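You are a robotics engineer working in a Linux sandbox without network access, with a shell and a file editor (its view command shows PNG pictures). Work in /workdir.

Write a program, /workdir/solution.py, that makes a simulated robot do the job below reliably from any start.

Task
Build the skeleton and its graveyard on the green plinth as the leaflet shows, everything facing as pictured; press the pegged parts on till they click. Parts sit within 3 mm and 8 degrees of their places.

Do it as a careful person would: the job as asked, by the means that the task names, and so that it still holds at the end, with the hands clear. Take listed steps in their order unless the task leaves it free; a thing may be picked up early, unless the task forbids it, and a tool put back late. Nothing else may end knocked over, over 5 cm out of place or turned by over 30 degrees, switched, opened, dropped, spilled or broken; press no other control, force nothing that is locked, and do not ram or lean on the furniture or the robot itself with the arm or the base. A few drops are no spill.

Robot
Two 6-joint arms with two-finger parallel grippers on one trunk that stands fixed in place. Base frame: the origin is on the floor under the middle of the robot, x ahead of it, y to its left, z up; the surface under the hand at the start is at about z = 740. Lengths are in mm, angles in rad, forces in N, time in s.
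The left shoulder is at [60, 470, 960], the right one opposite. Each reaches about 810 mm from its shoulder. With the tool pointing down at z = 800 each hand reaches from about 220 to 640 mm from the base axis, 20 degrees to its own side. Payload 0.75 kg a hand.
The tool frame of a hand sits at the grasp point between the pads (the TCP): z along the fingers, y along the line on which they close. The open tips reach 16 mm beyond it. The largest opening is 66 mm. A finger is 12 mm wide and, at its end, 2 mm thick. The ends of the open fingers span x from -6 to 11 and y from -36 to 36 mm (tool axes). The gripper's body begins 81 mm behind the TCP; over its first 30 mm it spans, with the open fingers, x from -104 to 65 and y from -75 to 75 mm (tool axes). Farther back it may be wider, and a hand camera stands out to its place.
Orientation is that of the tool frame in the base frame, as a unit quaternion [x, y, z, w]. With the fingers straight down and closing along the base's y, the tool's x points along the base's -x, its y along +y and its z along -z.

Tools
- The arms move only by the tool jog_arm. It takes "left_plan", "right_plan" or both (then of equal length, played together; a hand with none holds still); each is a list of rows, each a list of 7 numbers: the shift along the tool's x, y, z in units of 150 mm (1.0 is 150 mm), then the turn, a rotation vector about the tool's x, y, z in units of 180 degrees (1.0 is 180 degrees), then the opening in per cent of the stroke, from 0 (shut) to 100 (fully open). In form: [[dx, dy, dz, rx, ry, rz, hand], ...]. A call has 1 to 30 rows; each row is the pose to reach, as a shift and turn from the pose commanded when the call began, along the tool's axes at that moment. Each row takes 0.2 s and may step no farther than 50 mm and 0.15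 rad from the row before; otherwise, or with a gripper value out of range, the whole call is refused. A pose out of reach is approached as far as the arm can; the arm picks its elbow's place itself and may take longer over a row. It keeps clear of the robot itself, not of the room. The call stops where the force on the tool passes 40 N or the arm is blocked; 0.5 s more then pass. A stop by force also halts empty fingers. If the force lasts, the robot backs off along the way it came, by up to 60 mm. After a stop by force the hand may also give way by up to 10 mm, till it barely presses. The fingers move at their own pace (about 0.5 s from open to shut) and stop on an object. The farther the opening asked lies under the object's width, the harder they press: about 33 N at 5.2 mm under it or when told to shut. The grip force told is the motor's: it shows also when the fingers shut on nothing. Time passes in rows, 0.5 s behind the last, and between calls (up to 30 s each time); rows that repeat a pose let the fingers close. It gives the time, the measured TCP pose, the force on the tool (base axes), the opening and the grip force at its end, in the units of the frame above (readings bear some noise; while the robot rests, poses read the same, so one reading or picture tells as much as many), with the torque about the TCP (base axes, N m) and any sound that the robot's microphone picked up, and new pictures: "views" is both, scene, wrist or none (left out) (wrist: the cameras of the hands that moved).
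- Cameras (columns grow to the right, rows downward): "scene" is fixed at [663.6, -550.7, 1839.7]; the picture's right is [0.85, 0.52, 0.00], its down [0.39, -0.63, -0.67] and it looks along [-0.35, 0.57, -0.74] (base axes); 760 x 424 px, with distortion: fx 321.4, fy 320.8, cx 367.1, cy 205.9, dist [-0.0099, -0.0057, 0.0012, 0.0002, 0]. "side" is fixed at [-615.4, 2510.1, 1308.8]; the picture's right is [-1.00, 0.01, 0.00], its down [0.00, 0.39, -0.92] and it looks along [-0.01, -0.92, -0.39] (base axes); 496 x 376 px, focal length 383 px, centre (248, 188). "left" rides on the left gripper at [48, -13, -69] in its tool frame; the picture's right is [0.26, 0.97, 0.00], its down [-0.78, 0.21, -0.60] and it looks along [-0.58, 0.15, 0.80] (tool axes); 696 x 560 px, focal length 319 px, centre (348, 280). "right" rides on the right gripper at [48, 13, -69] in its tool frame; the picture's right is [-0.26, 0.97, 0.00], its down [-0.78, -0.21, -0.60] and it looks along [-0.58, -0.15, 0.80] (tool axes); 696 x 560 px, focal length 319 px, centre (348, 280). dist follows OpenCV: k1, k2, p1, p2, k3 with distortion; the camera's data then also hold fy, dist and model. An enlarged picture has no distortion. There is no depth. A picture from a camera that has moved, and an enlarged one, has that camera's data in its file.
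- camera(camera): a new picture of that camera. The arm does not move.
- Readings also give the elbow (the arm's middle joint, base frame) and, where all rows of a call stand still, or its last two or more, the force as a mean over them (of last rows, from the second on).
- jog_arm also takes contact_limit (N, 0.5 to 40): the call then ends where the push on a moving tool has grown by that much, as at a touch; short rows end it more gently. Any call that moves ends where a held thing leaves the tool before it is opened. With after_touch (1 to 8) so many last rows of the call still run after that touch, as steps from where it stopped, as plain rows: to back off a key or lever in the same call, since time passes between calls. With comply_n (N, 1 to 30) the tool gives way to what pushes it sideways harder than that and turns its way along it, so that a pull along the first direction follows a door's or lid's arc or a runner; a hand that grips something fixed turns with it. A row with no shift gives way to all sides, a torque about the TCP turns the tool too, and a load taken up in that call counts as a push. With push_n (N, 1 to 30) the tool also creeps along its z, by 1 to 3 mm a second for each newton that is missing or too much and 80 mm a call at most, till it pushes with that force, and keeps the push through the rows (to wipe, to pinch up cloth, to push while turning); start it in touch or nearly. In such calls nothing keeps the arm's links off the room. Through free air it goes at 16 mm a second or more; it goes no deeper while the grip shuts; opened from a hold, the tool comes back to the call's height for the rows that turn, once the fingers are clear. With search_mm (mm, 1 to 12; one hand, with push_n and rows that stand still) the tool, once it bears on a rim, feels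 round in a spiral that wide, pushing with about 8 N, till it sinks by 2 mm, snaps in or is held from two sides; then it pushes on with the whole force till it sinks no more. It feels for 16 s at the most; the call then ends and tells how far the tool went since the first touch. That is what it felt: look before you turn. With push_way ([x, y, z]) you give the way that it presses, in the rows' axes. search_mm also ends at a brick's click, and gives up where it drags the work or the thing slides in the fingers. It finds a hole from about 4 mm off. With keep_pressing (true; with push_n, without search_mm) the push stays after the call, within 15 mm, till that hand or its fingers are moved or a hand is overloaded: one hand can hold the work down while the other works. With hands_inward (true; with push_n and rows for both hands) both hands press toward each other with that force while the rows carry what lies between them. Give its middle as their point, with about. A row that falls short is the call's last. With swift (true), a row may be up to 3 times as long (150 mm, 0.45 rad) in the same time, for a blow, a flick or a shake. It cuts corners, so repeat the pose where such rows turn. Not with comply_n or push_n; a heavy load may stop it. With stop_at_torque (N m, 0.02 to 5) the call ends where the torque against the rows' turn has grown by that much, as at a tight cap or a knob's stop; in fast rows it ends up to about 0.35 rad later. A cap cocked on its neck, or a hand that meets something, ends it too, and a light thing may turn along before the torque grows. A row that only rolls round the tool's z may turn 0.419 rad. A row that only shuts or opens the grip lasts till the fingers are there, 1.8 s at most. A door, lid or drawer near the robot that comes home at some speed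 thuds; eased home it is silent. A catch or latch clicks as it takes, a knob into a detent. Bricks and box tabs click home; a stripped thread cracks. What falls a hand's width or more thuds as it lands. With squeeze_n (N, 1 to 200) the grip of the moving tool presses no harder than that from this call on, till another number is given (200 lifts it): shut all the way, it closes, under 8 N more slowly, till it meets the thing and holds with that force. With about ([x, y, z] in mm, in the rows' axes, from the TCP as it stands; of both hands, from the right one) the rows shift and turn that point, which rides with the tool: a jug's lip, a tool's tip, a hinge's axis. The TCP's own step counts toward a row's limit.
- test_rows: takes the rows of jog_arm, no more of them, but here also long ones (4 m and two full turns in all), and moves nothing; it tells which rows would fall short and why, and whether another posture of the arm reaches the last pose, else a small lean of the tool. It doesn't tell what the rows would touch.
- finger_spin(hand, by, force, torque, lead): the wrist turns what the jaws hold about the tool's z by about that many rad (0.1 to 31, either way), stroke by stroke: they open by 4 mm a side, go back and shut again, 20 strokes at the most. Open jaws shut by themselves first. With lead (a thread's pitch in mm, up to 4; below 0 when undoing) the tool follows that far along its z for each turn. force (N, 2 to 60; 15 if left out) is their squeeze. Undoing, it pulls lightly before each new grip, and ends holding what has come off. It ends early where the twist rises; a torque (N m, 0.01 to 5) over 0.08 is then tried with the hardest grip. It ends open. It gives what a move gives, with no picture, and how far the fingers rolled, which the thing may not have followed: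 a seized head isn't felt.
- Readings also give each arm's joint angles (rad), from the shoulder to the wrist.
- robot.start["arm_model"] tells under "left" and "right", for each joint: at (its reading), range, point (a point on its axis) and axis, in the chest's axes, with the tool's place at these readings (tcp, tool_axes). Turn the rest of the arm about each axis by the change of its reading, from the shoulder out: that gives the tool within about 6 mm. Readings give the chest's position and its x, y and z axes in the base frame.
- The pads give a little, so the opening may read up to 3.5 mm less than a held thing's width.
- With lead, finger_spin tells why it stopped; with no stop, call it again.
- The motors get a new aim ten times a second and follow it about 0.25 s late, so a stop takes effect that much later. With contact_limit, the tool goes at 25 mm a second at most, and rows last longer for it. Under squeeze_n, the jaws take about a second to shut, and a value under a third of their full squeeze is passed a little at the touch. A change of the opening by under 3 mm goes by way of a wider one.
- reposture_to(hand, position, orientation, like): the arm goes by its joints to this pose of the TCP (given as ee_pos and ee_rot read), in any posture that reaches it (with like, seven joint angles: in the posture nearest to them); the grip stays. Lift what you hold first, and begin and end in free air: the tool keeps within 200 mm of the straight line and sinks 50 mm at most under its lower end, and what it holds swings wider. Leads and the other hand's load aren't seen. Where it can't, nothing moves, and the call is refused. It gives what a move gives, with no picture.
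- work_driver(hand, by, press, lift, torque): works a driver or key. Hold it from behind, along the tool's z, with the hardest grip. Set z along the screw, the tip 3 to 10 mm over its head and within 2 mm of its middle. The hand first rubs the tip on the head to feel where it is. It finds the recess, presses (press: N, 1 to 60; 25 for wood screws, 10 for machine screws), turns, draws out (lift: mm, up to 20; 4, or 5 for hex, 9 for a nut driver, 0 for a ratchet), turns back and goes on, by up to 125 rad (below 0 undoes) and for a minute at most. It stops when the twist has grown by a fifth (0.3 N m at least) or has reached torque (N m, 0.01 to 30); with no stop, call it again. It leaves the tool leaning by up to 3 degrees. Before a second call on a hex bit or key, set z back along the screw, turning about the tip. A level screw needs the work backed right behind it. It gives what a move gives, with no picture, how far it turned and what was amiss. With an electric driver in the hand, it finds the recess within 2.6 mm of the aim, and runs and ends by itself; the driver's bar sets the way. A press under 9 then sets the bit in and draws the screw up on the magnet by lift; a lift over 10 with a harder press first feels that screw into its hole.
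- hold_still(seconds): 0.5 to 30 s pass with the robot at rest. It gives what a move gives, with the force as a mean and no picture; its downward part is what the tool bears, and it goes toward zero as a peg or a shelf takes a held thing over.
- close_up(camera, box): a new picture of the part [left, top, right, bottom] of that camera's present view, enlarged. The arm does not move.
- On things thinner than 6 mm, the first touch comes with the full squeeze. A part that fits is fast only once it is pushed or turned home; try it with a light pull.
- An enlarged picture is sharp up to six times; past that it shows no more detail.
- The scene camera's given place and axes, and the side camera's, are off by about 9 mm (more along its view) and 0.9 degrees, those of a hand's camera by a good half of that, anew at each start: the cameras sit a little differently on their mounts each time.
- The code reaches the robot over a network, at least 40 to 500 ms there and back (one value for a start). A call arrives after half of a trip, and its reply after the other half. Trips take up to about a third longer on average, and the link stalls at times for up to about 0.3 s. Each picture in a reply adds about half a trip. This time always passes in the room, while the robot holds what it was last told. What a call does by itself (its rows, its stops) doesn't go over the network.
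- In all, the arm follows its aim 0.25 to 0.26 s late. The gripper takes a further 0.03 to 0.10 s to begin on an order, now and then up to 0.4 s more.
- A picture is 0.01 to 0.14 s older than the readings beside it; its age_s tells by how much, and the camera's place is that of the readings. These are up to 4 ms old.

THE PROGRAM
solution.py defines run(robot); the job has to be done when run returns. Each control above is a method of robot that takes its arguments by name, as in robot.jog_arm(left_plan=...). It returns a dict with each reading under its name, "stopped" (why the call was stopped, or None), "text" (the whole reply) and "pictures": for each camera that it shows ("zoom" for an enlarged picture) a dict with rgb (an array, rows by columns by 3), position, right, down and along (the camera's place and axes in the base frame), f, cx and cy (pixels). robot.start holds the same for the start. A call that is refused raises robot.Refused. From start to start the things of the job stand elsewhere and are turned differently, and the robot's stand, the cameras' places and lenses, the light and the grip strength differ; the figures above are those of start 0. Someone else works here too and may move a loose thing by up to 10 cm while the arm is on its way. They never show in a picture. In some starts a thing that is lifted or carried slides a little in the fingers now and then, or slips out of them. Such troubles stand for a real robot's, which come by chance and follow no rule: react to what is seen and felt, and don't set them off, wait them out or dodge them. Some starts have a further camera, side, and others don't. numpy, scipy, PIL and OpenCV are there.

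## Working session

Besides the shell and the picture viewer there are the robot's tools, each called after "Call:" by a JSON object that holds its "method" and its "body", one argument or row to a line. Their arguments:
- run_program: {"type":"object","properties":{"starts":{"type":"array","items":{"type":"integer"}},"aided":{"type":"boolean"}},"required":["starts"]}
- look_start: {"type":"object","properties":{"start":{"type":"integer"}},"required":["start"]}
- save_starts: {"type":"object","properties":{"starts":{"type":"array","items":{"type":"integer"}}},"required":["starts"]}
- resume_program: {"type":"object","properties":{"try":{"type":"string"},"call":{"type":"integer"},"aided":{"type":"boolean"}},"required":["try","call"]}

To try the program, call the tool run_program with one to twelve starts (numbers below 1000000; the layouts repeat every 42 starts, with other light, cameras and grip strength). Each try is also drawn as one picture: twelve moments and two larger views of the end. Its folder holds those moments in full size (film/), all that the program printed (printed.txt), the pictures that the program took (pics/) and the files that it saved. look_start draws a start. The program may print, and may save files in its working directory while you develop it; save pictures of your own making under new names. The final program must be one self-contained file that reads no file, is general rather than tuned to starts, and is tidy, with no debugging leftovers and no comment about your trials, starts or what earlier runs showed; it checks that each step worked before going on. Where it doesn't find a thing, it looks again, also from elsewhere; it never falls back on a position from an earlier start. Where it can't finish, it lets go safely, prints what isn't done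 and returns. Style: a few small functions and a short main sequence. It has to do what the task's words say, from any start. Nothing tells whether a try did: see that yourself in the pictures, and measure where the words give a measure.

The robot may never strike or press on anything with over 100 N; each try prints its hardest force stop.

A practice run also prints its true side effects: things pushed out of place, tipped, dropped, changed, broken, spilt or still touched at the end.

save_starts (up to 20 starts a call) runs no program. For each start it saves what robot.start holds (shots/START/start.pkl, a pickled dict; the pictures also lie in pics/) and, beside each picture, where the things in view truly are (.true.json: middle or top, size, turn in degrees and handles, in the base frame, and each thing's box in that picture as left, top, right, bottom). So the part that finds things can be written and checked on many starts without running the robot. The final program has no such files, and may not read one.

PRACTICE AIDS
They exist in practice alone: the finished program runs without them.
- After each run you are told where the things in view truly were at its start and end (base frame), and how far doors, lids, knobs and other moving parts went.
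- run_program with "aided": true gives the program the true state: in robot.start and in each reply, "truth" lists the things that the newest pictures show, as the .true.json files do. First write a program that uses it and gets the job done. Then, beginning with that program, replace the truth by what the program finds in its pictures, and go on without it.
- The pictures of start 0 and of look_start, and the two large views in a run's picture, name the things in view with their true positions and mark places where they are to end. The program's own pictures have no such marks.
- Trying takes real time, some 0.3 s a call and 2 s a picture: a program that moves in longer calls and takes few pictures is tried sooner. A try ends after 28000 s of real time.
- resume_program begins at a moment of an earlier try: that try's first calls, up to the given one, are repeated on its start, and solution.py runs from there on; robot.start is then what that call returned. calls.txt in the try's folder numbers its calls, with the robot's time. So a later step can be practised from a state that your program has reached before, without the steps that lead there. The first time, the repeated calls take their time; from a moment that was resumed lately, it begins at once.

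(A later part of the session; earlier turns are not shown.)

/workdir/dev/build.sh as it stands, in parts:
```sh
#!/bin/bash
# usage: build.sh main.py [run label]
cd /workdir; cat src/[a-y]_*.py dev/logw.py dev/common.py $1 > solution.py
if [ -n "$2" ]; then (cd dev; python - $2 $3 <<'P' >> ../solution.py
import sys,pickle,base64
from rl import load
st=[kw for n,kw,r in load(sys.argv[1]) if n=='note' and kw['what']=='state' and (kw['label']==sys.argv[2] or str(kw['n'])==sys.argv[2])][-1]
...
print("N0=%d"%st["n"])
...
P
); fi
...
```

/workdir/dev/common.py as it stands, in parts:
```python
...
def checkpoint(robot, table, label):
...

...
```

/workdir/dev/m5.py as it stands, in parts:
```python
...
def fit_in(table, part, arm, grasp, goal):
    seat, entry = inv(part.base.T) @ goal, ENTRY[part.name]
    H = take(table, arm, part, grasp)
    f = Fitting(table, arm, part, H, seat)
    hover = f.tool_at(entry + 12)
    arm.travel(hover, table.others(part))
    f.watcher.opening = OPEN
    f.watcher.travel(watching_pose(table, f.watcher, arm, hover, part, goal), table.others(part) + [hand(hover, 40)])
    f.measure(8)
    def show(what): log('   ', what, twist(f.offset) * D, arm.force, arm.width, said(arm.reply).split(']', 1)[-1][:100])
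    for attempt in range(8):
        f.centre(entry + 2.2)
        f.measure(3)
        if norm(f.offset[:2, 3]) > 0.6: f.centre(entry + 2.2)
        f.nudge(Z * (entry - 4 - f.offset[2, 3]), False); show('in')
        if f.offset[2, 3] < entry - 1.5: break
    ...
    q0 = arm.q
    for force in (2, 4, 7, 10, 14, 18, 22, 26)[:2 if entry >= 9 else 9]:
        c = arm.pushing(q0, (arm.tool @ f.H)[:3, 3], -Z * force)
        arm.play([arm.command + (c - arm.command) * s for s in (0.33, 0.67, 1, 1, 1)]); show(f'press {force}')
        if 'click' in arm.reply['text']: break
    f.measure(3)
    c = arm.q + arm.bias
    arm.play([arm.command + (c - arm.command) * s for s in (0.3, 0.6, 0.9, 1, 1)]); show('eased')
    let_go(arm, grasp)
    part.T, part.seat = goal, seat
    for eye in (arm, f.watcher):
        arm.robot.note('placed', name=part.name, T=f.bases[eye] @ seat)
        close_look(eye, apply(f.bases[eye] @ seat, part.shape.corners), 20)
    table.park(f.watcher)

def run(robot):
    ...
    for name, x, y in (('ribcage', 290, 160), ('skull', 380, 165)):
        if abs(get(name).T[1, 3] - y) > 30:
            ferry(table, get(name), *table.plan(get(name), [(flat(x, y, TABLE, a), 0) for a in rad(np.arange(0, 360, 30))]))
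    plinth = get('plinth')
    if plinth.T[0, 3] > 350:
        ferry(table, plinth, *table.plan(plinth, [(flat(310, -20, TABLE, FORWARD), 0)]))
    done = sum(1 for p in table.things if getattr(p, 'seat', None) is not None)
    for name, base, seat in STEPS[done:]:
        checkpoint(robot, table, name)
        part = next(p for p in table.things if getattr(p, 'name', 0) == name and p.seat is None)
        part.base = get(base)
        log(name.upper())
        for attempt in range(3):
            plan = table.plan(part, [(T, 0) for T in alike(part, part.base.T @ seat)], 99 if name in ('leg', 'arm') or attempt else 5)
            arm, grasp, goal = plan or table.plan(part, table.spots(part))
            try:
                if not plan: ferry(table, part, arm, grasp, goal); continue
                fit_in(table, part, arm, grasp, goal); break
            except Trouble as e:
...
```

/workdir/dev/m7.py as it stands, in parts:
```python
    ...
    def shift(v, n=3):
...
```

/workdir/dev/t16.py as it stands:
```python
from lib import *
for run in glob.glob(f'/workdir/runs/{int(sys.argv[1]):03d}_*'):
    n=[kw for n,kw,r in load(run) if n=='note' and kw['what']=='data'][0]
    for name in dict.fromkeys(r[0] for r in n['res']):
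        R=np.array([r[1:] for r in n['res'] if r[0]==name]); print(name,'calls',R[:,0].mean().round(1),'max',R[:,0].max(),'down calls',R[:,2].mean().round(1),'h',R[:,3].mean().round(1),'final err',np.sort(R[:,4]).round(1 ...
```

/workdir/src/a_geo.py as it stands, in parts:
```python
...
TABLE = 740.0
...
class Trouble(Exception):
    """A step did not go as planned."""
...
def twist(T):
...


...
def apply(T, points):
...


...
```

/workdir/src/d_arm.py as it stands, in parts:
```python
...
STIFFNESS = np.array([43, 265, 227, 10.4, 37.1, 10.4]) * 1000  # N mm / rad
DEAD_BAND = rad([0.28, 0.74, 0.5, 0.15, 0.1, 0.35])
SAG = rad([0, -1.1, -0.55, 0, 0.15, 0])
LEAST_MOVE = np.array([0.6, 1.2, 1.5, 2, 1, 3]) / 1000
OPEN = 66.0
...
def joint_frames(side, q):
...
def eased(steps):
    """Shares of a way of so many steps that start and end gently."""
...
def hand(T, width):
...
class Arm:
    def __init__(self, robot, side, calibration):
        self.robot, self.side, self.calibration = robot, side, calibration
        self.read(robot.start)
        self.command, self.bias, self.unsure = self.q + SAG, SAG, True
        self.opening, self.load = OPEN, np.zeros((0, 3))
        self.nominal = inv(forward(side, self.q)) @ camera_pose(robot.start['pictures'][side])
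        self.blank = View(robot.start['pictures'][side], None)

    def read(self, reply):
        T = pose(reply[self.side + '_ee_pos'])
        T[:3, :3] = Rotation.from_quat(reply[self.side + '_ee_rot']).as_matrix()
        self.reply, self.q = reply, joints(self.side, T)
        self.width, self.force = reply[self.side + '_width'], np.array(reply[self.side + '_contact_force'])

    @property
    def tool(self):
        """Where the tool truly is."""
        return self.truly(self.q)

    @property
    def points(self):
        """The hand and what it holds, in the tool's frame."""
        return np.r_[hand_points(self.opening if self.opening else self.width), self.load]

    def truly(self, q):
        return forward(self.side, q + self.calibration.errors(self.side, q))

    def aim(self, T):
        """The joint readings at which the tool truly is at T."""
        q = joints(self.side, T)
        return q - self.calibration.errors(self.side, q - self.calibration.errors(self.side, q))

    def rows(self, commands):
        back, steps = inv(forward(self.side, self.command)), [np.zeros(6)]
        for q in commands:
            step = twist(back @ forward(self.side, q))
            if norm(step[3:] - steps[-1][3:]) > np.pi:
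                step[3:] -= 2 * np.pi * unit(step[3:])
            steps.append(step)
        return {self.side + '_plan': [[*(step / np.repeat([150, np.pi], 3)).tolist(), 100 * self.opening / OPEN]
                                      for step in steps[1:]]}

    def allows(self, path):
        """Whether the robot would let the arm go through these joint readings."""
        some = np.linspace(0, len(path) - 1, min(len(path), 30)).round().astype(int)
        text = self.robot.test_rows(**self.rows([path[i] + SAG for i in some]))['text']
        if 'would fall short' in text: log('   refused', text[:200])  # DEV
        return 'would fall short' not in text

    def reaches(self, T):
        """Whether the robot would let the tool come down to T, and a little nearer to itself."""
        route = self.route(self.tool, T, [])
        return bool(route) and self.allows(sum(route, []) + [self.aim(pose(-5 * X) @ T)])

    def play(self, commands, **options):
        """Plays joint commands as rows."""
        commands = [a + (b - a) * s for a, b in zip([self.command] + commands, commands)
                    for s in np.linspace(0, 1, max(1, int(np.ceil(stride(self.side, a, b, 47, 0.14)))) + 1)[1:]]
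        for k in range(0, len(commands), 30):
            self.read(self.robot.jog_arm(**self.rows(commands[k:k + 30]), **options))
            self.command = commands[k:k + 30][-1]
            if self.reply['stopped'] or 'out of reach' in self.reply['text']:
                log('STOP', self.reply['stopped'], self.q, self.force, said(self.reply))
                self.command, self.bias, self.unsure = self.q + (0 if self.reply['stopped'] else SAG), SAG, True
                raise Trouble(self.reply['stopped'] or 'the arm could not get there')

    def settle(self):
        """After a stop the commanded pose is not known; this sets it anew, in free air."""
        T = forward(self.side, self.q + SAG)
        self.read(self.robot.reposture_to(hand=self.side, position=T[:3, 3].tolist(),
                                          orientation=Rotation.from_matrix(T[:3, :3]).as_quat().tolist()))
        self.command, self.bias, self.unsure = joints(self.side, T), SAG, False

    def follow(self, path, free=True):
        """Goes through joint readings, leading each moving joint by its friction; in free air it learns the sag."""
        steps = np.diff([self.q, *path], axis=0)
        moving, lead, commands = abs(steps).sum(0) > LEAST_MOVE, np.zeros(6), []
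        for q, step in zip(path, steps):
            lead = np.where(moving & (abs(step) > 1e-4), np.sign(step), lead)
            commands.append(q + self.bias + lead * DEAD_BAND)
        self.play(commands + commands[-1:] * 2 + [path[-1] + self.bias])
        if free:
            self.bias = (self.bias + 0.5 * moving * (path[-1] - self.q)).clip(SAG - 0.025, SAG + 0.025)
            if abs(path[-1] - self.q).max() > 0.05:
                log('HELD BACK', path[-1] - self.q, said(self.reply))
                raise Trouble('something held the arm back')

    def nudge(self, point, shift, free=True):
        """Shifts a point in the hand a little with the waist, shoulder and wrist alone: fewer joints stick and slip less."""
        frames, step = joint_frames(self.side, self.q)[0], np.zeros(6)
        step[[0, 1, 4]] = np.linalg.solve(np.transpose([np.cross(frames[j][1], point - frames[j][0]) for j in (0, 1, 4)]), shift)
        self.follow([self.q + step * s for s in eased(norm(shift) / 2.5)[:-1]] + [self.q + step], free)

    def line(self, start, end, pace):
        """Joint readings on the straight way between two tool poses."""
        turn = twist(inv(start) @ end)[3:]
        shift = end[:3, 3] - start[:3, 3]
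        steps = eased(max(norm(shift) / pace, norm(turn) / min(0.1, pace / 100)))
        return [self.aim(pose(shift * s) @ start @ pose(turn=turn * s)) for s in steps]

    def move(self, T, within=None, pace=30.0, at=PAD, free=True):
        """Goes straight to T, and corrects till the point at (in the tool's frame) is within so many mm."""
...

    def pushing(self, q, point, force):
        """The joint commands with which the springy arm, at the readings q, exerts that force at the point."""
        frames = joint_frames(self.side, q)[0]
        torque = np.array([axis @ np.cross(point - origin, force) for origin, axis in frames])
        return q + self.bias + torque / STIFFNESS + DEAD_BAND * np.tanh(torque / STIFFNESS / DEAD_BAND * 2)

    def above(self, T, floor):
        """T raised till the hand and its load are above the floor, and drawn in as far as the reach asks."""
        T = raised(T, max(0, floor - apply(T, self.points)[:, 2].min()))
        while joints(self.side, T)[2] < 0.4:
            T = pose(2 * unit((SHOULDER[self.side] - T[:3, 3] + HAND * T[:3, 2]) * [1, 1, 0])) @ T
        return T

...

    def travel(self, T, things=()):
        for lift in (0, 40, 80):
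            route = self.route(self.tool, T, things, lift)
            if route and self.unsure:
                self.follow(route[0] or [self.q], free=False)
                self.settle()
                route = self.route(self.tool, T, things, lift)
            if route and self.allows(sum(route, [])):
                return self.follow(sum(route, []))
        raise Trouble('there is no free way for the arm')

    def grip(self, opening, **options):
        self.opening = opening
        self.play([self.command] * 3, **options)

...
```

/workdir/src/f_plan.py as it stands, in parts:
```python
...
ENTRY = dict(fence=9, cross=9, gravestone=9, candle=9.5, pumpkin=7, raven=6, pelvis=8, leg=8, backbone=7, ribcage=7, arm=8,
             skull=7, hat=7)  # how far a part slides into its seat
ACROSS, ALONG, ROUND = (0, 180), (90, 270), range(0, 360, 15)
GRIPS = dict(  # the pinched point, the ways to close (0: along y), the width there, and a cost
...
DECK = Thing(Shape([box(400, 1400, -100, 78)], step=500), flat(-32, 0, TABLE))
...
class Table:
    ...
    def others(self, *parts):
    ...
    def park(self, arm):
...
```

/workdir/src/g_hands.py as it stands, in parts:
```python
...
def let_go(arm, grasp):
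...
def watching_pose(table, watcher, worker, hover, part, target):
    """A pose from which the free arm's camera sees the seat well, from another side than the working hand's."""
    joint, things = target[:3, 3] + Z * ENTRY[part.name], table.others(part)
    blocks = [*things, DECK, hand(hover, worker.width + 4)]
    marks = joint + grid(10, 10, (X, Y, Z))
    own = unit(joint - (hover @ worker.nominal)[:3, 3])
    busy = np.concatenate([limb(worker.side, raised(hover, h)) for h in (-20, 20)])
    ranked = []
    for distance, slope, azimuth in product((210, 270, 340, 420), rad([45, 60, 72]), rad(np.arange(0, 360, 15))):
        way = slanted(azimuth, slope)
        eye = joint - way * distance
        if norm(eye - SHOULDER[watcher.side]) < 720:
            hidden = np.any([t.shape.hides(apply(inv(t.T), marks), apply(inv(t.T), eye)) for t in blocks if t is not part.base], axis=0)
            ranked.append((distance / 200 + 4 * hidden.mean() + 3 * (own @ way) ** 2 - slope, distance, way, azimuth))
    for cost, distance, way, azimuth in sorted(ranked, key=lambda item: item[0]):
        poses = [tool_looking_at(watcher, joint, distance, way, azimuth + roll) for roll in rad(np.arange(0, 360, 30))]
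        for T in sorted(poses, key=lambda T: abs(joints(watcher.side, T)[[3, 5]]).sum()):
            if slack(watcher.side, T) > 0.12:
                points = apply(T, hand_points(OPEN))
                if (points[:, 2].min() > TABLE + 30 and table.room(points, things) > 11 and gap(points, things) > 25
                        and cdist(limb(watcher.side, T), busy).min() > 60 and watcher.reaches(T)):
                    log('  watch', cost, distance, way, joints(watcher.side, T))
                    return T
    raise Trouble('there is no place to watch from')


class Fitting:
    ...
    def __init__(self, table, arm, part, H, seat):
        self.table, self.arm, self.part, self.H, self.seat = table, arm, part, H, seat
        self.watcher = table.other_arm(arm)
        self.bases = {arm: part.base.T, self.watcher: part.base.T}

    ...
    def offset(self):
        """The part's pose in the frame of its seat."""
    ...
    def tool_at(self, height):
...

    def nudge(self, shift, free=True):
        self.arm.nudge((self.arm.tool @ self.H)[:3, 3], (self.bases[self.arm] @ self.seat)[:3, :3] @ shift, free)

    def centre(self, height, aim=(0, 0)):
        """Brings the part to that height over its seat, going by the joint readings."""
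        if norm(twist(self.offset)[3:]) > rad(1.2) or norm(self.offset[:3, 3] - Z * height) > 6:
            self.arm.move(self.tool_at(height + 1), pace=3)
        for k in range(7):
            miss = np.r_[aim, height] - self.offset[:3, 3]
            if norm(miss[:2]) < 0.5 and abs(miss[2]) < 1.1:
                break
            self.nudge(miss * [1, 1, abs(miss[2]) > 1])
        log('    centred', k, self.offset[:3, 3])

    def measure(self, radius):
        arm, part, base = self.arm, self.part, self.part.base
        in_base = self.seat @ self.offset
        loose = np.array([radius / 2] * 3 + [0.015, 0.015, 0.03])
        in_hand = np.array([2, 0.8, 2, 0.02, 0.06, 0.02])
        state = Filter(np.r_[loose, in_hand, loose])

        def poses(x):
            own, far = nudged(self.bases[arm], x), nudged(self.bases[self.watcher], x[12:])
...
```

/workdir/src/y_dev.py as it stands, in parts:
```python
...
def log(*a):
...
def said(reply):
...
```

```bash
cd /workdir/dev; python t16.py 26; cat ../runs/026*/out.txt
```

```text
T1 calls 5.0 max 11.0 down calls 1.9 h -0.8 final err [0.2 0.3 0.3 0.3 0.4 0.4 0.5 0.7 0.8 0.9 1.1 1.1 1.3 1.5 1.6 1.7 1.7 3.1]
T2 calls 2.7 max 13.0 down calls 1.8 h -1.0 final err [0.4 0.4 0.6 0.7 0.8 0.8 0.9 0.9 1.  1.  1.1 1.1 1.1 1.3 1.4 1.4 1.6 2.2]
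T1 (330, -20, 830) first [ 0.5  1.7 -3.7] calls 9 err [-0.   0.2 -1.9] down calls 3 err [-1.8 -2.5  0.8]
T1 (330, -20, 830) first [-0.3 -1.  -5. ] calls 9 err [ 0.2 -0.2  0.8] down calls 0 err [ 0.2 -0.2  0.8]
T1 (330, -20, 830) first [ 0.4 -1.4 -5. ] calls 5 err [-0.2  0.3 -1.5] down calls 2 err [-0.5 -0.3  0.9]
T1 (330, -20, 830) first [-0.4 -0.7 -5.5] calls 7 err [ 0.3  0.2 -0.4] down calls 3 err [-0.1 -0.7  0.1]
T1 (330, -20, 830) first [-0.1 -0.2 -3.6] calls 0 err [-0.1 -0.2 -3.6] down calls 1 err [-0.1 -0.1  1.1]
T1 (330, -20, 830) first [-0.1  0.4 -4.6] calls 0 err [-0.1  0.4 -4.6] down calls 2 err [-0.8 -0.8  1.2]
T2 (330, -20, 830) first [-0.9 -1.1 -3.5] calls 5 err [-0.1 -0.4  0.4] down calls 0 err [-0.1 -0.4  0.4]
T2 (330, -20, 830) first [-0.7 -0.4 -4.2] calls 2 err [-0.2  0.2 -1.3] down calls 2 err [-0.5 -0.8  0.7]
T2 (330, -20, 830) first [-1.  -0.9 -4.5] calls 1 err [ 0.4 -0.1 -2. ] down calls 2 err [ 0.1 -0.9  1. ]
T2 (330, -20, 830) first [-0.  -2.3 -6.6] calls 5 err [-0.2 -0.4 -1.7] down calls 3 err [-0.5 -1.3  1.2]
T2 (330, -20, 830) first [ 0.1 -1.4 -4.4] calls 3 err [-0.2  0.3 -2.1] down calls 2 err [-0.8 -0.6  0. ]
T2 (330, -20, 830) first [-0.2 -0.2 -5.6] calls 0 err [-0.2 -0.2 -5.6] down calls 2 err [-1.  -1.2  1.4]
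T1 (300, -90, 920) first [-0.9 -0.6 -5.2] calls 5 err [ 0.1  0.2 -1.8] down calls 3 err [-1.1 -1.1  1.2]
T1 (300, -90, 920) first [-1.2 -0.3 -4.5] calls 9 err [ 0.2  0.1 -0.5] down calls 4 err [-0.7 -1.1  0.2]
T1 (300, -90, 920) first [-0.7 -0.7 -5.2] calls 1 err [-0.2 -0.1 -3.8] down calls 2 err [0.3 0.8 2.1]
T1 (300, -90, 920) first [ 0.9 -1.  -4.7] calls 9 err [-0.1 -0.2 -1.1] down calls 2 err [-0.1 -0.2  1.3]
T1 (300, -90, 920) first [-1.5 -1.3 -4.9] calls 8 err [-0.2 -0.2  0.5] down calls 0 err [-0.2 -0.2  0.5]
T1 (300, -90, 920) first [-1.1 -1.  -3.6] calls 5 err [ 0.3 -0.3 -0.2] down calls 3 err [-0.6 -1.5  0.1]
T2 (300, -90, 920) first [-1.3 -1.2 -4.3] calls 13 err [-0.4 -0.2  1. ] down calls 0 err [-0.4 -0.2  1. ]
T2 (300, -90, 920) first [ 0.5 -1.4 -5.1] calls 1 err [-0.3 -0.1 -4.5] down calls 2 err [-0.7 -0.9  1.4]
T2 (300, -90, 920) first [-0.7 -1.1 -5.1] calls 6 err [ 0.1 -0.2 -0.6] down calls 2 err [-0.6 -1.3  0.3]
T2 (300, -90, 920) first [-1.1 -0.8 -3.9] calls 1 err [-0.3  0.3 -3.2] down calls 2 err [-1.  -0.9  0.9]
T2 (300, -90, 920) first [-1.  -1.3 -4.5] calls 3 err [-0.1  0.4 -1.9] down calls 2 err [-0.5 -0.5  0.8]
T2 (300, -90, 920) first [-0.7 -1.1 -4.1] calls 1 err [-0.1 -0.2 -3.3] down calls 2 err [-1.1 -1.9  2. ]
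T1 (330, -300, 830) first [-1.  -1.5 -4.5] calls 2 err [ 0.   0.2 -3.7] down calls 2 err [-0.8  0.   0.3]
T1 (330, -300, 830) first [-1.6  0.2 -4.2] calls 1 err [ 0.3 -0.  -3.3] down calls 1 err [-0.3 -0.2  0.2]
T1 (330, -300, 830) first [-0.5  0.2 -4.5] calls 11 err [ 0.1 -0.2 -2.8] down calls 2 err [-1.2 -0.8  0.9]
T1 (330, -300, 830) first [-2.4 -1.1 -4.1] calls 5 err [ 0.   0.3 -1.9] down calls 2 err [1.4 1.1 1. ]
T1 (330, -300, 830) first [-1.4 -0.2 -3.9] calls 1 err [-0.1  0.4 -3.2] down calls 1 err [0.4 0.2 0.3]
T1 (330, -300, 830) first [-0.8 -0.9 -4.7] calls 3 err [ 0.1  0.2 -2.3] down calls 2 err [-1.1 -0.3  1.8]
T2 (330, -300, 830) first [-0.4  0.7 -4.5] calls 1 err [ 0.4 -0.1 -3.6] down calls 2 err [-0.6 -0.2  1.7]
T2 (330, -300, 830) first [-1.2  0.2 -2.8] calls 2 err [-0.2  0.1 -2.9] down calls 2 err [-0.8 -0.2  2. ]
T2 (330, -300, 830) first [-1.1  0.4 -4. ] calls 2 err [-0.1 -0.2 -3.4] down calls 2 err [-0.5 -0.6  1.5]
T2 (330, -300, 830) first [-0.4  0.3 -4. ] calls 1 err [-0.1  0.2 -3.9] down calls 1 err [-1.  -0.3  0.1]
T2 (330, -300, 830) first [-1.3 -0.5 -3.7] calls 1 err [-0.4  0.  -3.4] down calls 2 err [-1.  -0.5  1.1]
T2 (330, -300, 830) first [-1.  -0.7 -3.9] calls 1 err [-0.1  0.  -3.7] down calls 2 err [-0.8 -0.6  0.4]
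```

```bash
cd /workdir; python - <<'E'
import re
p='src/d_arm.py'; s=open(p).read()
s=s.replace("""DEAD_BAND = rad([0.28, 0.74, 0.5, 0.15, 0.1, 0.35])
SAG = rad([0, -1.1, -0.55, 0, 0.15, 0])""","""DEAD_BAND = rad([0.29, 0.78, 0.5, 0.15, 0.12, 0.35])
SAG = rad([0, -1.15, -0.58, 0, 0.1, 0])""")
s=s.replace("""        self.command, self.bias, self.unsure = self.q + SAG, SAG, True
        self.opening, self.load = OPEN, np.zeros((0, 3))""","""        self.command, self.bias, self.band, self.unsure = self.q + SAG, SAG, DEAD_BAND, True
        self.opening, self.load, self.clicked = OPEN, np.zeros((0, 3)), False""")
s=s.replace("""            self.command = commands[k:k + 30][-1]
""","""            self.command = commands[k:k + 30][-1]
            self.clicked |= 'snap' in self.reply['text']
            if 'heard' in self.reply['text']: log('    ', said(self.reply).split(']', 1)[-1])  # DEV
""")
s=s.replace("commands.append(q + self.bias + lead * DEAD_BAND)","commands.append(q + self.bias + lead * self.band)")
s=s.replace("""            self.bias = (self.bias + 0.5 * moving * (path[-1] - self.q)).clip(SAG - 0.025, SAG + 0.025)
""","""            short = moving * (path[-1] - self.q)
            self.bias = (self.bias + 0.35 * short).clip(SAG - 0.025, SAG + 0.025)
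            self.band = (self.band + 0.2 * short * lead).clip(0.7 * DEAD_BAND, 1.3 * DEAD_BAND)
""")
a=s.index("    def nudge(self, point"); b=s.index("    def line(self")
s=s[:a]+'''    def levers(self, point):
        """How a point in the hand moves with each joint."""
        return np.transpose([np.cross(axis, point - origin) for origin, axis in joint_frames(self.side, self.q)[0]])

    def nudge(self, point, shift, which, free=True):
        """Shifts a point in the hand a little by as few joints as will do, since each sticks and slips."""
        step = np.zeros(6)
        step[which] = np.linalg.solve(self.levers(point)[:len(which), which], shift[:len(which)])
        self.follow([self.q + step * s for s in eased(norm(shift) / 2.5)[:-1]] + [self.q + step], free)

    def ramp(self, command):
        self.play([self.command + (command - self.command) * s for s in (0.3, 0.55, 0.75, 0.9, 1, 1)])

    def push(self, point, force):
        """Leads the springy joints by as much as exerts that force at the point."""
        lead = force @ self.levers(point) / STIFFNESS
        self.ramp(self.q + self.bias + lead + self.band * np.tanh(2 * lead / self.band))

'''+s[b:]
a=s.index("    def pushing(self"); b=s.index("    def above(self")
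s=s[:a]+s[b:]
a=s.index("    def travel(self"); b=s.index("    def grip(self")
s=s[:a]+'''    def way(self, T, things):
        """A route to T that the robot allows, if there is one."""
        for lift in (0, 40, 80):
            route = self.route(self.tool, T, things, lift)
            if route and self.allows(sum(route, [])):
                return sum(route, [])

    def travel(self, T, things=()):
        if self.unsure:
            self.follow(self.line(self.tool, self.above(self.tool, TABLE + 120), 20), free=False)
            self.settle()
        path = self.way(T, things)
        if not path:
            raise Trouble('there is no free way for the arm')
        self.follow(path)

'''+s[b:]
open(p,'w').write(s)

p='src/g_hands.py'; s=open(p).read()
s=s.replace("and watcher.reaches(T)):","and watcher.way(T, blocks)):")
s=s.replace("    raise Trouble('there is no place to watch from')\n","")
a=s.index("    def nudge(self, shift"); b=s.index("    def measure(self")
s=s[:a]+'''    @property
    def point(self):
        return (self.arm.tool @ self.H)[:3, 3]

    @property
    def height(self):
        return self.offset[2, 3]

    def miss(self, height):
        """The shift, in the base's axes, that brings the part to that height over its seat."""
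        return apply(self.bases[self.arm] @ self.seat, Z * height) - self.point

    def hover(self, height):
        if norm(twist(self.offset)[3:]) > rad(1.5) or norm(self.miss(height)) > 7:
            self.arm.move(self.tool_at(height + 1), pace=3)
        for _ in range(4):
            if not -1 < self.height - height < 1.5:
                self.arm.nudge(self.point, self.miss(height), [0, 1, 4])

    def aim(self):
        """Moves sideways till the shoulder alone would lower the part into the mouth of its seat."""
        for k in range(8):
            miss, fall = self.miss(self.entry - 0.5), self.arm.levers(self.point)[:, 1]
            miss -= fall * miss[2] / fall[2]
            if norm(miss) < 0.55:
                break
            self.arm.nudge(self.point, miss, [0, 4])
        log('    aimed', k, self.offset[:3, 3], norm(miss))

    def dip(self):
        """Lowers the part by the shoulder, with a few newtons at most; tells whether it went in."""
        arm, lever = self.arm, -self.arm.levers(self.point)[2, 1]
        for force in (0, 2, 3):
            command = arm.command.copy()
            command[1] = arm.q[1] + arm.bias[1] + arm.band[1] + max(force * lever / STIFFNESS[1], (self.height - self.entry + 2.5) / lever)
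            arm.ramp(command)
            log('    dip', force, self.offset[:3, 3])
            if self.height < self.entry - 2.2:
                return True

    def enter(self):
        for _ in range(12):
            self.hover(self.entry + 2.5)
            self.aim()
            self.measure(3)
            self.aim()
            entered = self.dip()
            self.measure(3)
            if entered and self.height < self.entry - 1.8:
                return
        raise Trouble(f'the {self.part.name} would not go in')

    def press(self):
        """Pushes the part home: a pegged one till it clicks."""
        self.arm.nudge(self.point, self.miss(0), [0, 1, 4], free=False)
        for force in (2, 4, 6, 8, 11, 14, 17, 20, 24, 28):
            if self.arm.clicked or (self.part.name in LOOSE and self.height < 0.8 and force > 2):
                break
            self.arm.push(self.point, -Z * force)
            log('    press', force, twist(self.offset) * D, self.arm.force, self.arm.width)
        self.arm.push(self.point, -Z * 0)
        self.measure(3)

'''+s[b:]
s=s.replace("self.table, self.arm, self.part, self.H, self.seat = table, arm, part, H, seat","self.table, self.arm, self.part, self.H, self.seat, self.entry = table, arm, part, H, seat, ENTRY[part.name]")
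open(p,'w').write(s)
p='src/f_plan.py'; s=open(p).read()
s=s.replace("ACROSS, ALONG, ROUND =","LOOSE = ('fence', 'cross', 'gravestone', 'candle')  # these do not click\nACROSS, ALONG, ROUND =")
open(p,'w').write(s)
p='dev/m5.py'; s=open(p).read()
a=s.index("    f.watcher.travel("); b=s.index("    let_go(arm, grasp)")
s=s[:a]+'''    f.watcher.travel(watching_pose(table, f.watcher, arm, hover, part, goal), table.others(part) + [DECK, hand(hover, arm.width + 4)])
    f.measure(8)
    arm.clicked = False
    f.enter()
    f.press()
'''+s[b:]
open(p,'w').write(s)
E
dev/build.sh dev/m5.py 21 raven; sed -n '575,580p' runs/021_start0/calls.txt; wc -l runs/021_start0/calls.txt
```

```text
1320 solution.py
575 1174.4 s close_up
576 1175.1 s test_rows
577 1182.0 s jog_arm
578 1183.7 s jog_arm
579 1184.1 s test_rows
580 1184.6 s test_rows
600 runs/021_start0/calls.txtresume at call 578
```

Call:
{"method": "resume_program", "body": {
  "try": "021_start0",
  "call": 578
}}

```text
start 0: the program crashed; ended at 1334 s after 125 calls; force stops 0; side effects: none; picture: runs/027_start0/film.png
truly, at the start (base frame, mm): graveyard plinth middle [421.0, -101.0, 771.0], turned -135.0 degrees; gravestone middle [486.0, -260.0, 776.0], turned -90.0 degrees; grave cross middle [486.0, -336.0, 779.0], turned -90.0 degrees; picket fence middle [431.0, -260.0, 766.0], turned -90.0 degrees; picket fence middle [431.0, -336.0, 766.0], turned -90.0 degrees; toy candle middle [388.0, -298.0, 770.0], turned -90.0 degrees; leg bone middle [464.0, 169.0, 767.0], turned 180.0 degrees; arm bone middle [465.0, 93.0, 768.0], turned 180.0 degrees; leg bone middle [464.0, 131.0, 767.0], turned 180.0 degrees; arm bone middle [465.0, 55.0, 768.0], turned 180.0 degrees; grinning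 pumpkin middle [220.0, -148.0, 755.0], turned 99.0 degrees; raven middle [233.0, -206.0, 757.0], turned 78.0 degrees; pelvis middle [472.0, 232.0, 753.0], turned 179.0 degrees; backbone middle [335.0, 226.0, 758.0], turned -136.0 degrees; ribcage middle [212.0, 63.0, 765.0], turned -77.0 degrees; grinning skull middle [354.0, 86.0, 773.0], turned -74.0 degrees
truly, at the end (base frame, mm): graveyard plinth middle [310.0, -22.0, 771.0], turned -90.0 degrees; gravestone middle [353.0, 44.0, 777.0], turned -90.0 degrees; grave cross middle [352.0, -89.0, 780.0], turned -91.0 degrees; picket fence middle [259.0, 44.0, 767.0], turned 90.0 degrees; picket fence middle [258.0, -88.0, 767.0], turned -90.0 degrees; toy candle middle [304.0, -88.0, 771.0], turned -91.0 degrees; leg bone middle [464.0, 169.0, 767.0], turned 180.0 degrees; arm bone middle [465.0, 93.0, 768.0], turned 180.0 degrees; leg bone middle [464.0, 131.0, 767.0], turned 180.0 degrees; arm bone middle [465.0, 55.0, 768.0], turned 180.0 degrees; grinning pumpkin middle [305.0, 44.0, 768.0], turned -94.0 degrees; raven middle [353.0, 41.0, 822.0], turned -91.0 degrees; pelvis middle [472.0, 232.0, 753.0], turned 179.0 degrees; backbone middle [335.0, 226.0, 758.0], turned -136.0 degrees; ribcage middle [292.0, 160.0, 765.0], turned 0.0 degrees; grinning skull middle [382.0, 166.0, 773.0], turned 0.0 degrees
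Traceback (most recent call last):
  File "solution.py", line 1309, in run
    arm, grasp, goal = plan or table.plan(part, table.spots(part))
    ^^^^^^^^^^^^^^^^
TypeError: cannot unpack non-iterable NoneType object
```

```bash
cd /workdir; cut -c1-180 runs/027*/out.txt | head -150
```

```text
CHECKPOINT raven 580
RAVEN
  plan raven right cost 2.5 tilt 10 w 15 goal [350.9  45.2  -1.6] [ 1.  -1.   1.9 -0.1  0.8 -0.3] [ 1.  -0.5  0.8  0.1  1.2  2.6]
  locate raven 0.56 [ 0.6  1.9  0.8  0.   0.2 -0.1]
  locate raven 0.55 [-0.2  0.1  0.3 -0.5 -0.   0.1]
  width 13.6 15 [-0.2  0.   0.7]
   refused left hand would fall short: row 29, 30 (row 29: the arm would meet the robot's body; short by 16.0 mm and 0.0 rad; no clear posture reaches the last pose from here)
   refused left hand would fall short: row 29, 30 (row 29: the arm would meet the robot's body; short by 16.0 mm and 0.0 rad; no clear posture reaches the last pose from here)
   refused left hand would fall short: row 29, 30 (row 29: the arm would meet the robot's body; short by 16.0 mm and 0.0 rad; no clear posture reaches the last pose from here)
  watch 0.15 270 [ 0.9  0.2 -0.3] [-1.7 -0.7  1.4  1.1  1.5 -2.8]
  measure [-3.9 -0.1 14.7 -0.2 -1.3  0.9] dH [ 1.6  0.1 -0.  -0.1 -0.5 -0.1] dB [ 5.5 -2.  -0.3] 0.69 0.62 0.69 0.56
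    aimed 7 [-0.5  0.6  8.5] 0.27
  measure [ 1.6  0.1  6.8  0.4 -0.4 -0.5] dH [-1.1 -0.3  0.8 -0.  -0.5  0.5] dB [-0.8  0.1  0.7] 0.82 0.58 0.67 0.60
    aimed 7 [-0.4  0.2  7.2] 0.8
    dip 0 [-0.2  0.2  2.5]
  measure [-0.   0.   2.1  0.9 -0.3 -1.1] dH [-0.2 -0.1  0.1  0.  -0.2 -0. ] dB [ 0.1 -0.2  0.3] 0.75 0.56 0.72 0.56
      | heard: snap
  measure [ 0.  -0.4  0.3  0.9  0.  -1.4] dH [ 0.2  0.  -0.  -0.1 -0.3  0.1] dB [-0.7  1.   0.4] 0.67 0.61 0.77 0.60
CHECKPOINT pelvis 637
PELVIS
   refused left hand would fall short: row 12, 13, 14, 15, 16, 17, 18, 19, 20, 21, 22, 23, 24 (row 12: the arm would meet the other arm; short by 12.0 mm and 0.035 rad; no clear po
   refused left hand would fall short: row 14, 15, 16, 17, 18, 19, 20, 21, 22, 23, 24 (row 14: the arm would meet the other arm; short by 25.0 mm and 0.07 rad; no clear posture rea
   refused left hand would fall short: row 14, 15, 16, 17, 18, 19, 20, 21, 22, 23, 24 (row 14: the arm would meet the other arm; short by 25.0 mm and 0.07 rad; no clear posture rea
   refused left hand would fall short: row 12, 13, 14, 15, 16, 17, 18, 19, 20, 21, 22, 23, 24 (row 12: the arm would meet the other arm; short by 12.0 mm and 0.035 rad; no clear po
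   refused left hand would fall short: row 13, 14, 15, 16, 17, 18, 19, 20, 21, 22, 23, 24 (row 13: the arm would meet the other arm; short by 38.0 mm and 0.105 rad; no clear postur
   refused left hand would fall short: row 13, 14, 15, 16, 17, 18, 19, 20, 21, 22, 23, 24 (row 13: the arm would meet the other arm; short by 38.0 mm and 0.105 rad; no clear postur
   refused left hand would fall short: row 13, 14, 15, 16, 17, 18, 19, 20, 21, 22, 23 (row 13: the arm would meet the other arm; short by 11.0 mm and 0.035 rad; no clear posture re
   refused left hand would fall short: row 13, 14, 15, 16, 17, 18, 19, 20, 21, 22, 23 (row 13: the arm would meet the other arm; short by 11.0 mm and 0.035 rad; no clear posture re
   refused left hand would fall short: row 14, 15, 16, 17, 18, 19, 20, 21, 22, 23, 24 (row 14: the arm would meet the other arm; short by 31.0 mm and 0.087 rad; no clear posture re
   refused left hand would fall short: row 14, 15, 16, 17, 18, 19, 20, 21, 22, 23, 24 (row 14: the arm would meet the other arm; short by 31.0 mm and 0.087 rad; no clear posture re
   refused left hand would fall short: row 13, 14, 15, 16, 17, 18, 19, 20, 21, 22, 23, 24 (row 13: the arm would meet the other arm; short by 31.0 mm and 0.0 rad; no clear posture 
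   refused left hand would fall short: row 16, 17, 18, 19, 20, 21, 22, 23, 24, 25, 26, 27, 28, 29, 30 (row 16: the arm would meet the other arm; short by 5.0 mm and 0.035 rad; no c
   refused left hand would fall short: row 16, 17, 18, 19, 20, 21, 22, 23, 24, 25, 26, 27, 28, 29, 30 (row 16: the arm would meet the other arm; short by 5.0 mm and 0.035 rad; no c
   refused left hand would fall short: row 13, 14, 15, 16, 17, 18, 19, 20, 21, 22, 23, 24 (row 13: the arm would meet the other arm; short by 31.0 mm and 0.0 rad; no clear posture 
   refused left hand would fall short: row 12, 13, 14, 15, 16, 17, 18, 19, 20, 21, 22, 23 (row 12: the arm would meet the other arm; short by 9.0 mm and 0.035 rad; no clear posture
   refused left hand would fall short: row 12, 13, 14, 15, 16, 17, 18, 19, 20, 21, 22, 23 (row 12: the arm would meet the other arm; short by 9.0 mm and 0.035 rad; no clear posture
   refused left hand would fall short: row 14, 15, 16, 17, 18, 19, 20, 21, 22, 23 (row 14: the arm would meet the other arm; short by 42.0 mm and 0.122 rad; no clear posture reache
   refused left hand would fall short: row 14, 15, 16, 17, 18, 19, 20, 21, 22, 23 (row 14: the arm would meet the other arm; short by 42.0 mm and 0.122 rad; no clear posture reache
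   refused left hand would fall short: row 12, 13, 14, 15, 16, 17, 18, 19, 20, 21, 22, 23, 24 (row 12: the arm would meet the other arm; short by 23.0 mm and 0.07 rad; no clear pos
   refused left hand would fall short: row 12, 13, 14, 15, 16, 17, 18, 19, 20, 21, 22, 23, 24 (row 12: the arm would meet the other arm; short by 23.0 mm and 0.07 rad; no clear pos
   refused left hand would fall short: row 13, 14, 15, 16, 17, 18, 19, 20, 21, 22, 23, 24 (row 13: the arm would meet the other arm; short by 38.0 mm and 0.0 rad; no clear posture 
   refused left hand would fall short: row 17, 18, 19, 20, 21, 22, 23, 24, 25, 26, 27, 28, 29, 30 (row 17: the arm would meet the other arm; short by 19.0 mm and 0.105 rad; no clea
   refused left hand would fall short: row 16, 17, 18, 19, 20, 21, 22, 23, 24, 25, 26, 27, 28, 29, 30 (row 16: the arm would meet the other arm; short by 9.0 mm and 0.052 rad; no c
   refused left hand would fall short: row 17, 18, 19, 20, 21, 22, 23, 24, 25, 26, 27, 28, 29, 30 (row 17: the arm would meet the other arm; short by 19.0 mm and 0.105 rad; no clea
   refused left hand would fall short: row 13, 14, 15, 16, 17, 18, 19, 20, 21, 22, 23, 24 (row 13: the arm would meet the other arm; short by 38.0 mm and 0.0 rad; no clear posture 
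   refused left hand would fall short: row 22, 23, 24, 25, 26 (row 22: the arm would meet the other arm; short by 9.0 mm and 0.0 rad; no clear posture reaches the last pose from he
   refused left hand would fall short: row 16, 17, 18, 19, 20, 21, 22, 23, 24, 25, 26 (row 16: the arm would meet the other arm; short by 17.0 mm and 0.017 rad; no clear posture re
   refused left hand would fall short: row 16, 17, 18, 19, 20, 21, 22, 23, 24, 25, 26 (row 16: the arm would meet the other arm; short by 17.0 mm and 0.017 rad; no clear posture re
   refused left hand would fall short: row 22, 23, 24, 25, 26 (row 22: the arm would meet the other arm; short by 13.0 mm and 0.0 rad; no clear posture reaches the last pose from h
   refused left hand would fall short: row 16, 17, 18, 19, 20, 21, 22, 23, 24, 25, 26 (row 16: the arm would meet the other arm; short by 17.0 mm and 0.017 rad; no clear posture re
   refused left hand would fall short: row 16, 17, 18, 19, 20, 21, 22, 23, 24, 25, 26 (row 16: the arm would meet the other arm; short by 17.0 mm and 0.017 rad; no clear posture re
   refused left hand would fall short: row 16, 17, 18, 19, 20, 21, 22, 23, 24, 25, 26, 27 (row 16: the arm would meet the other arm; short by 6.0 mm and 0.017 rad; no clear posture
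   refused left hand would fall short: row 16, 17, 18, 19, 20, 21, 22, 23, 24, 25, 26 (row 16: the arm would meet the other arm; short by 9.0 mm and 0.017 rad; no clear posture rea
```

```bash
cd /workdir; python - <<'E'
p='src/g_hands.py'; s=open(p).read()
s=s.replace("""        for k in range(8):
            miss, fall""","""        for k in range(7):
            miss, fall""").replace("""            if norm(miss) < 0.55:
                break
            self.arm.nudge(self.point, miss, [0, 4])""","""            if norm(miss) < 0.5 + 0.08 * k:
                break
            self.arm.nudge(self.point, 0.85 * miss, [0, 4])""")
open(p,'w').write(s)
p='src/d_arm.py'; s=open(p).read()
s=s.replace("log('   refused', text[:200])","log('   refused', text.split('(')[1][:70])")
open(p,'w').write(s)
p='dev/m5.py'; s=open(p).read()
s=s.replace("""        checkpoint(robot, table, name)
""","""        checkpoint(robot, table, name)
        for arm in table.arms: table.park(arm)
""")
open(p,'w').write(s)
E
dev/build.sh dev/m5.py 27 pelvis; sed -n '635,639p' runs/027_start0/calls.txt
```

```text
1321 solution.py
635 1293.8 s close_up
636 1294.4 s test_rows
637 1300.4 s jog_arm
638 1300.8 s test_rows
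639 1301.3 s test_rowsresume at call 637
```

Call:
{"method": "resume_program", "body": {
  "try": "027_start0",
  "call": 637
}}

```text
start 0: the program ran to its end; ended at 2480 s after 557 calls; force stops 0; side effects: sk fence0 is still touched; sk fence1 is still touched; picture: runs/028_start0/film.png
truly, at the start (base frame, mm): graveyard plinth middle [421.0, -101.0, 771.0], turned -135.0 degrees; gravestone middle [486.0, -260.0, 776.0], turned -90.0 degrees; grave cross middle [486.0, -336.0, 779.0], turned -90.0 degrees; picket fence middle [431.0, -260.0, 766.0], turned -90.0 degrees; picket fence middle [431.0, -336.0, 766.0], turned -90.0 degrees; toy candle middle [388.0, -298.0, 770.0], turned -90.0 degrees; leg bone middle [464.0, 169.0, 767.0], turned 180.0 degrees; arm bone middle [465.0, 93.0, 768.0], turned 180.0 degrees; leg bone middle [464.0, 131.0, 767.0], turned 180.0 degrees; arm bone middle [465.0, 55.0, 768.0], turned 180.0 degrees; grinning pumpkin middle [220.0, -148.0, 755.0], turned 99.0 degrees; raven middle [233.0, -206.0, 757.0], turned 78.0 degrees; pelvis middle [472.0, 232.0, 753.0], turned 179.0 degrees; backbone middle [335.0, 226.0, 758.0], turned -136.0 degrees; ribcage middle [212.0, 63.0, 765.0], turned -77.0 degrees; grinning skull middle [354.0, 86.0, 773.0], turned -74.0 degrees
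truly, at the end (base frame, mm): graveyard plinth middle [228.0, -14.0, 771.0], turned -89.0 degrees; gravestone middle [270.0, 53.0, 777.0], turned -89.0 degrees; grave cross middle [271.0, -79.0, 780.0], turned -89.0 degrees; picket fence middle [177.0, 52.0, 767.0], turned 91.0 degrees; picket fence middle [177.0, -80.0, 767.0], turned -90.0 degrees; toy candle middle [223.0, -80.0, 771.0], turned -90.0 degrees; leg bone middle [206.0, 1.0, 781.0], turned -179.0 degrees; arm bone middle [388.0, -49.0, 759.0], turned 9.0 degrees; leg bone middle [207.0, -29.0, 781.0], turned -179.0 degrees; arm bone middle [375.0, 36.0, 744.0], turned -35.0 degrees; grinning pumpkin middle [222.0, 52.0, 768.0], turned -93.0 degrees; raven middle [270.0, 50.0, 822.0], turned -90.0 degrees; pelvis middle [254.0, -13.0, 807.0], turned -89.0 degrees; backbone middle [254.0, -13.0, 829.0], turned -89.0 degrees; ribcage middle [474.0, -12.0, 756.0], turned 35.0 degrees; grinning skull middle [333.0, 1.0, 759.0], turned -152.0 degrees
```

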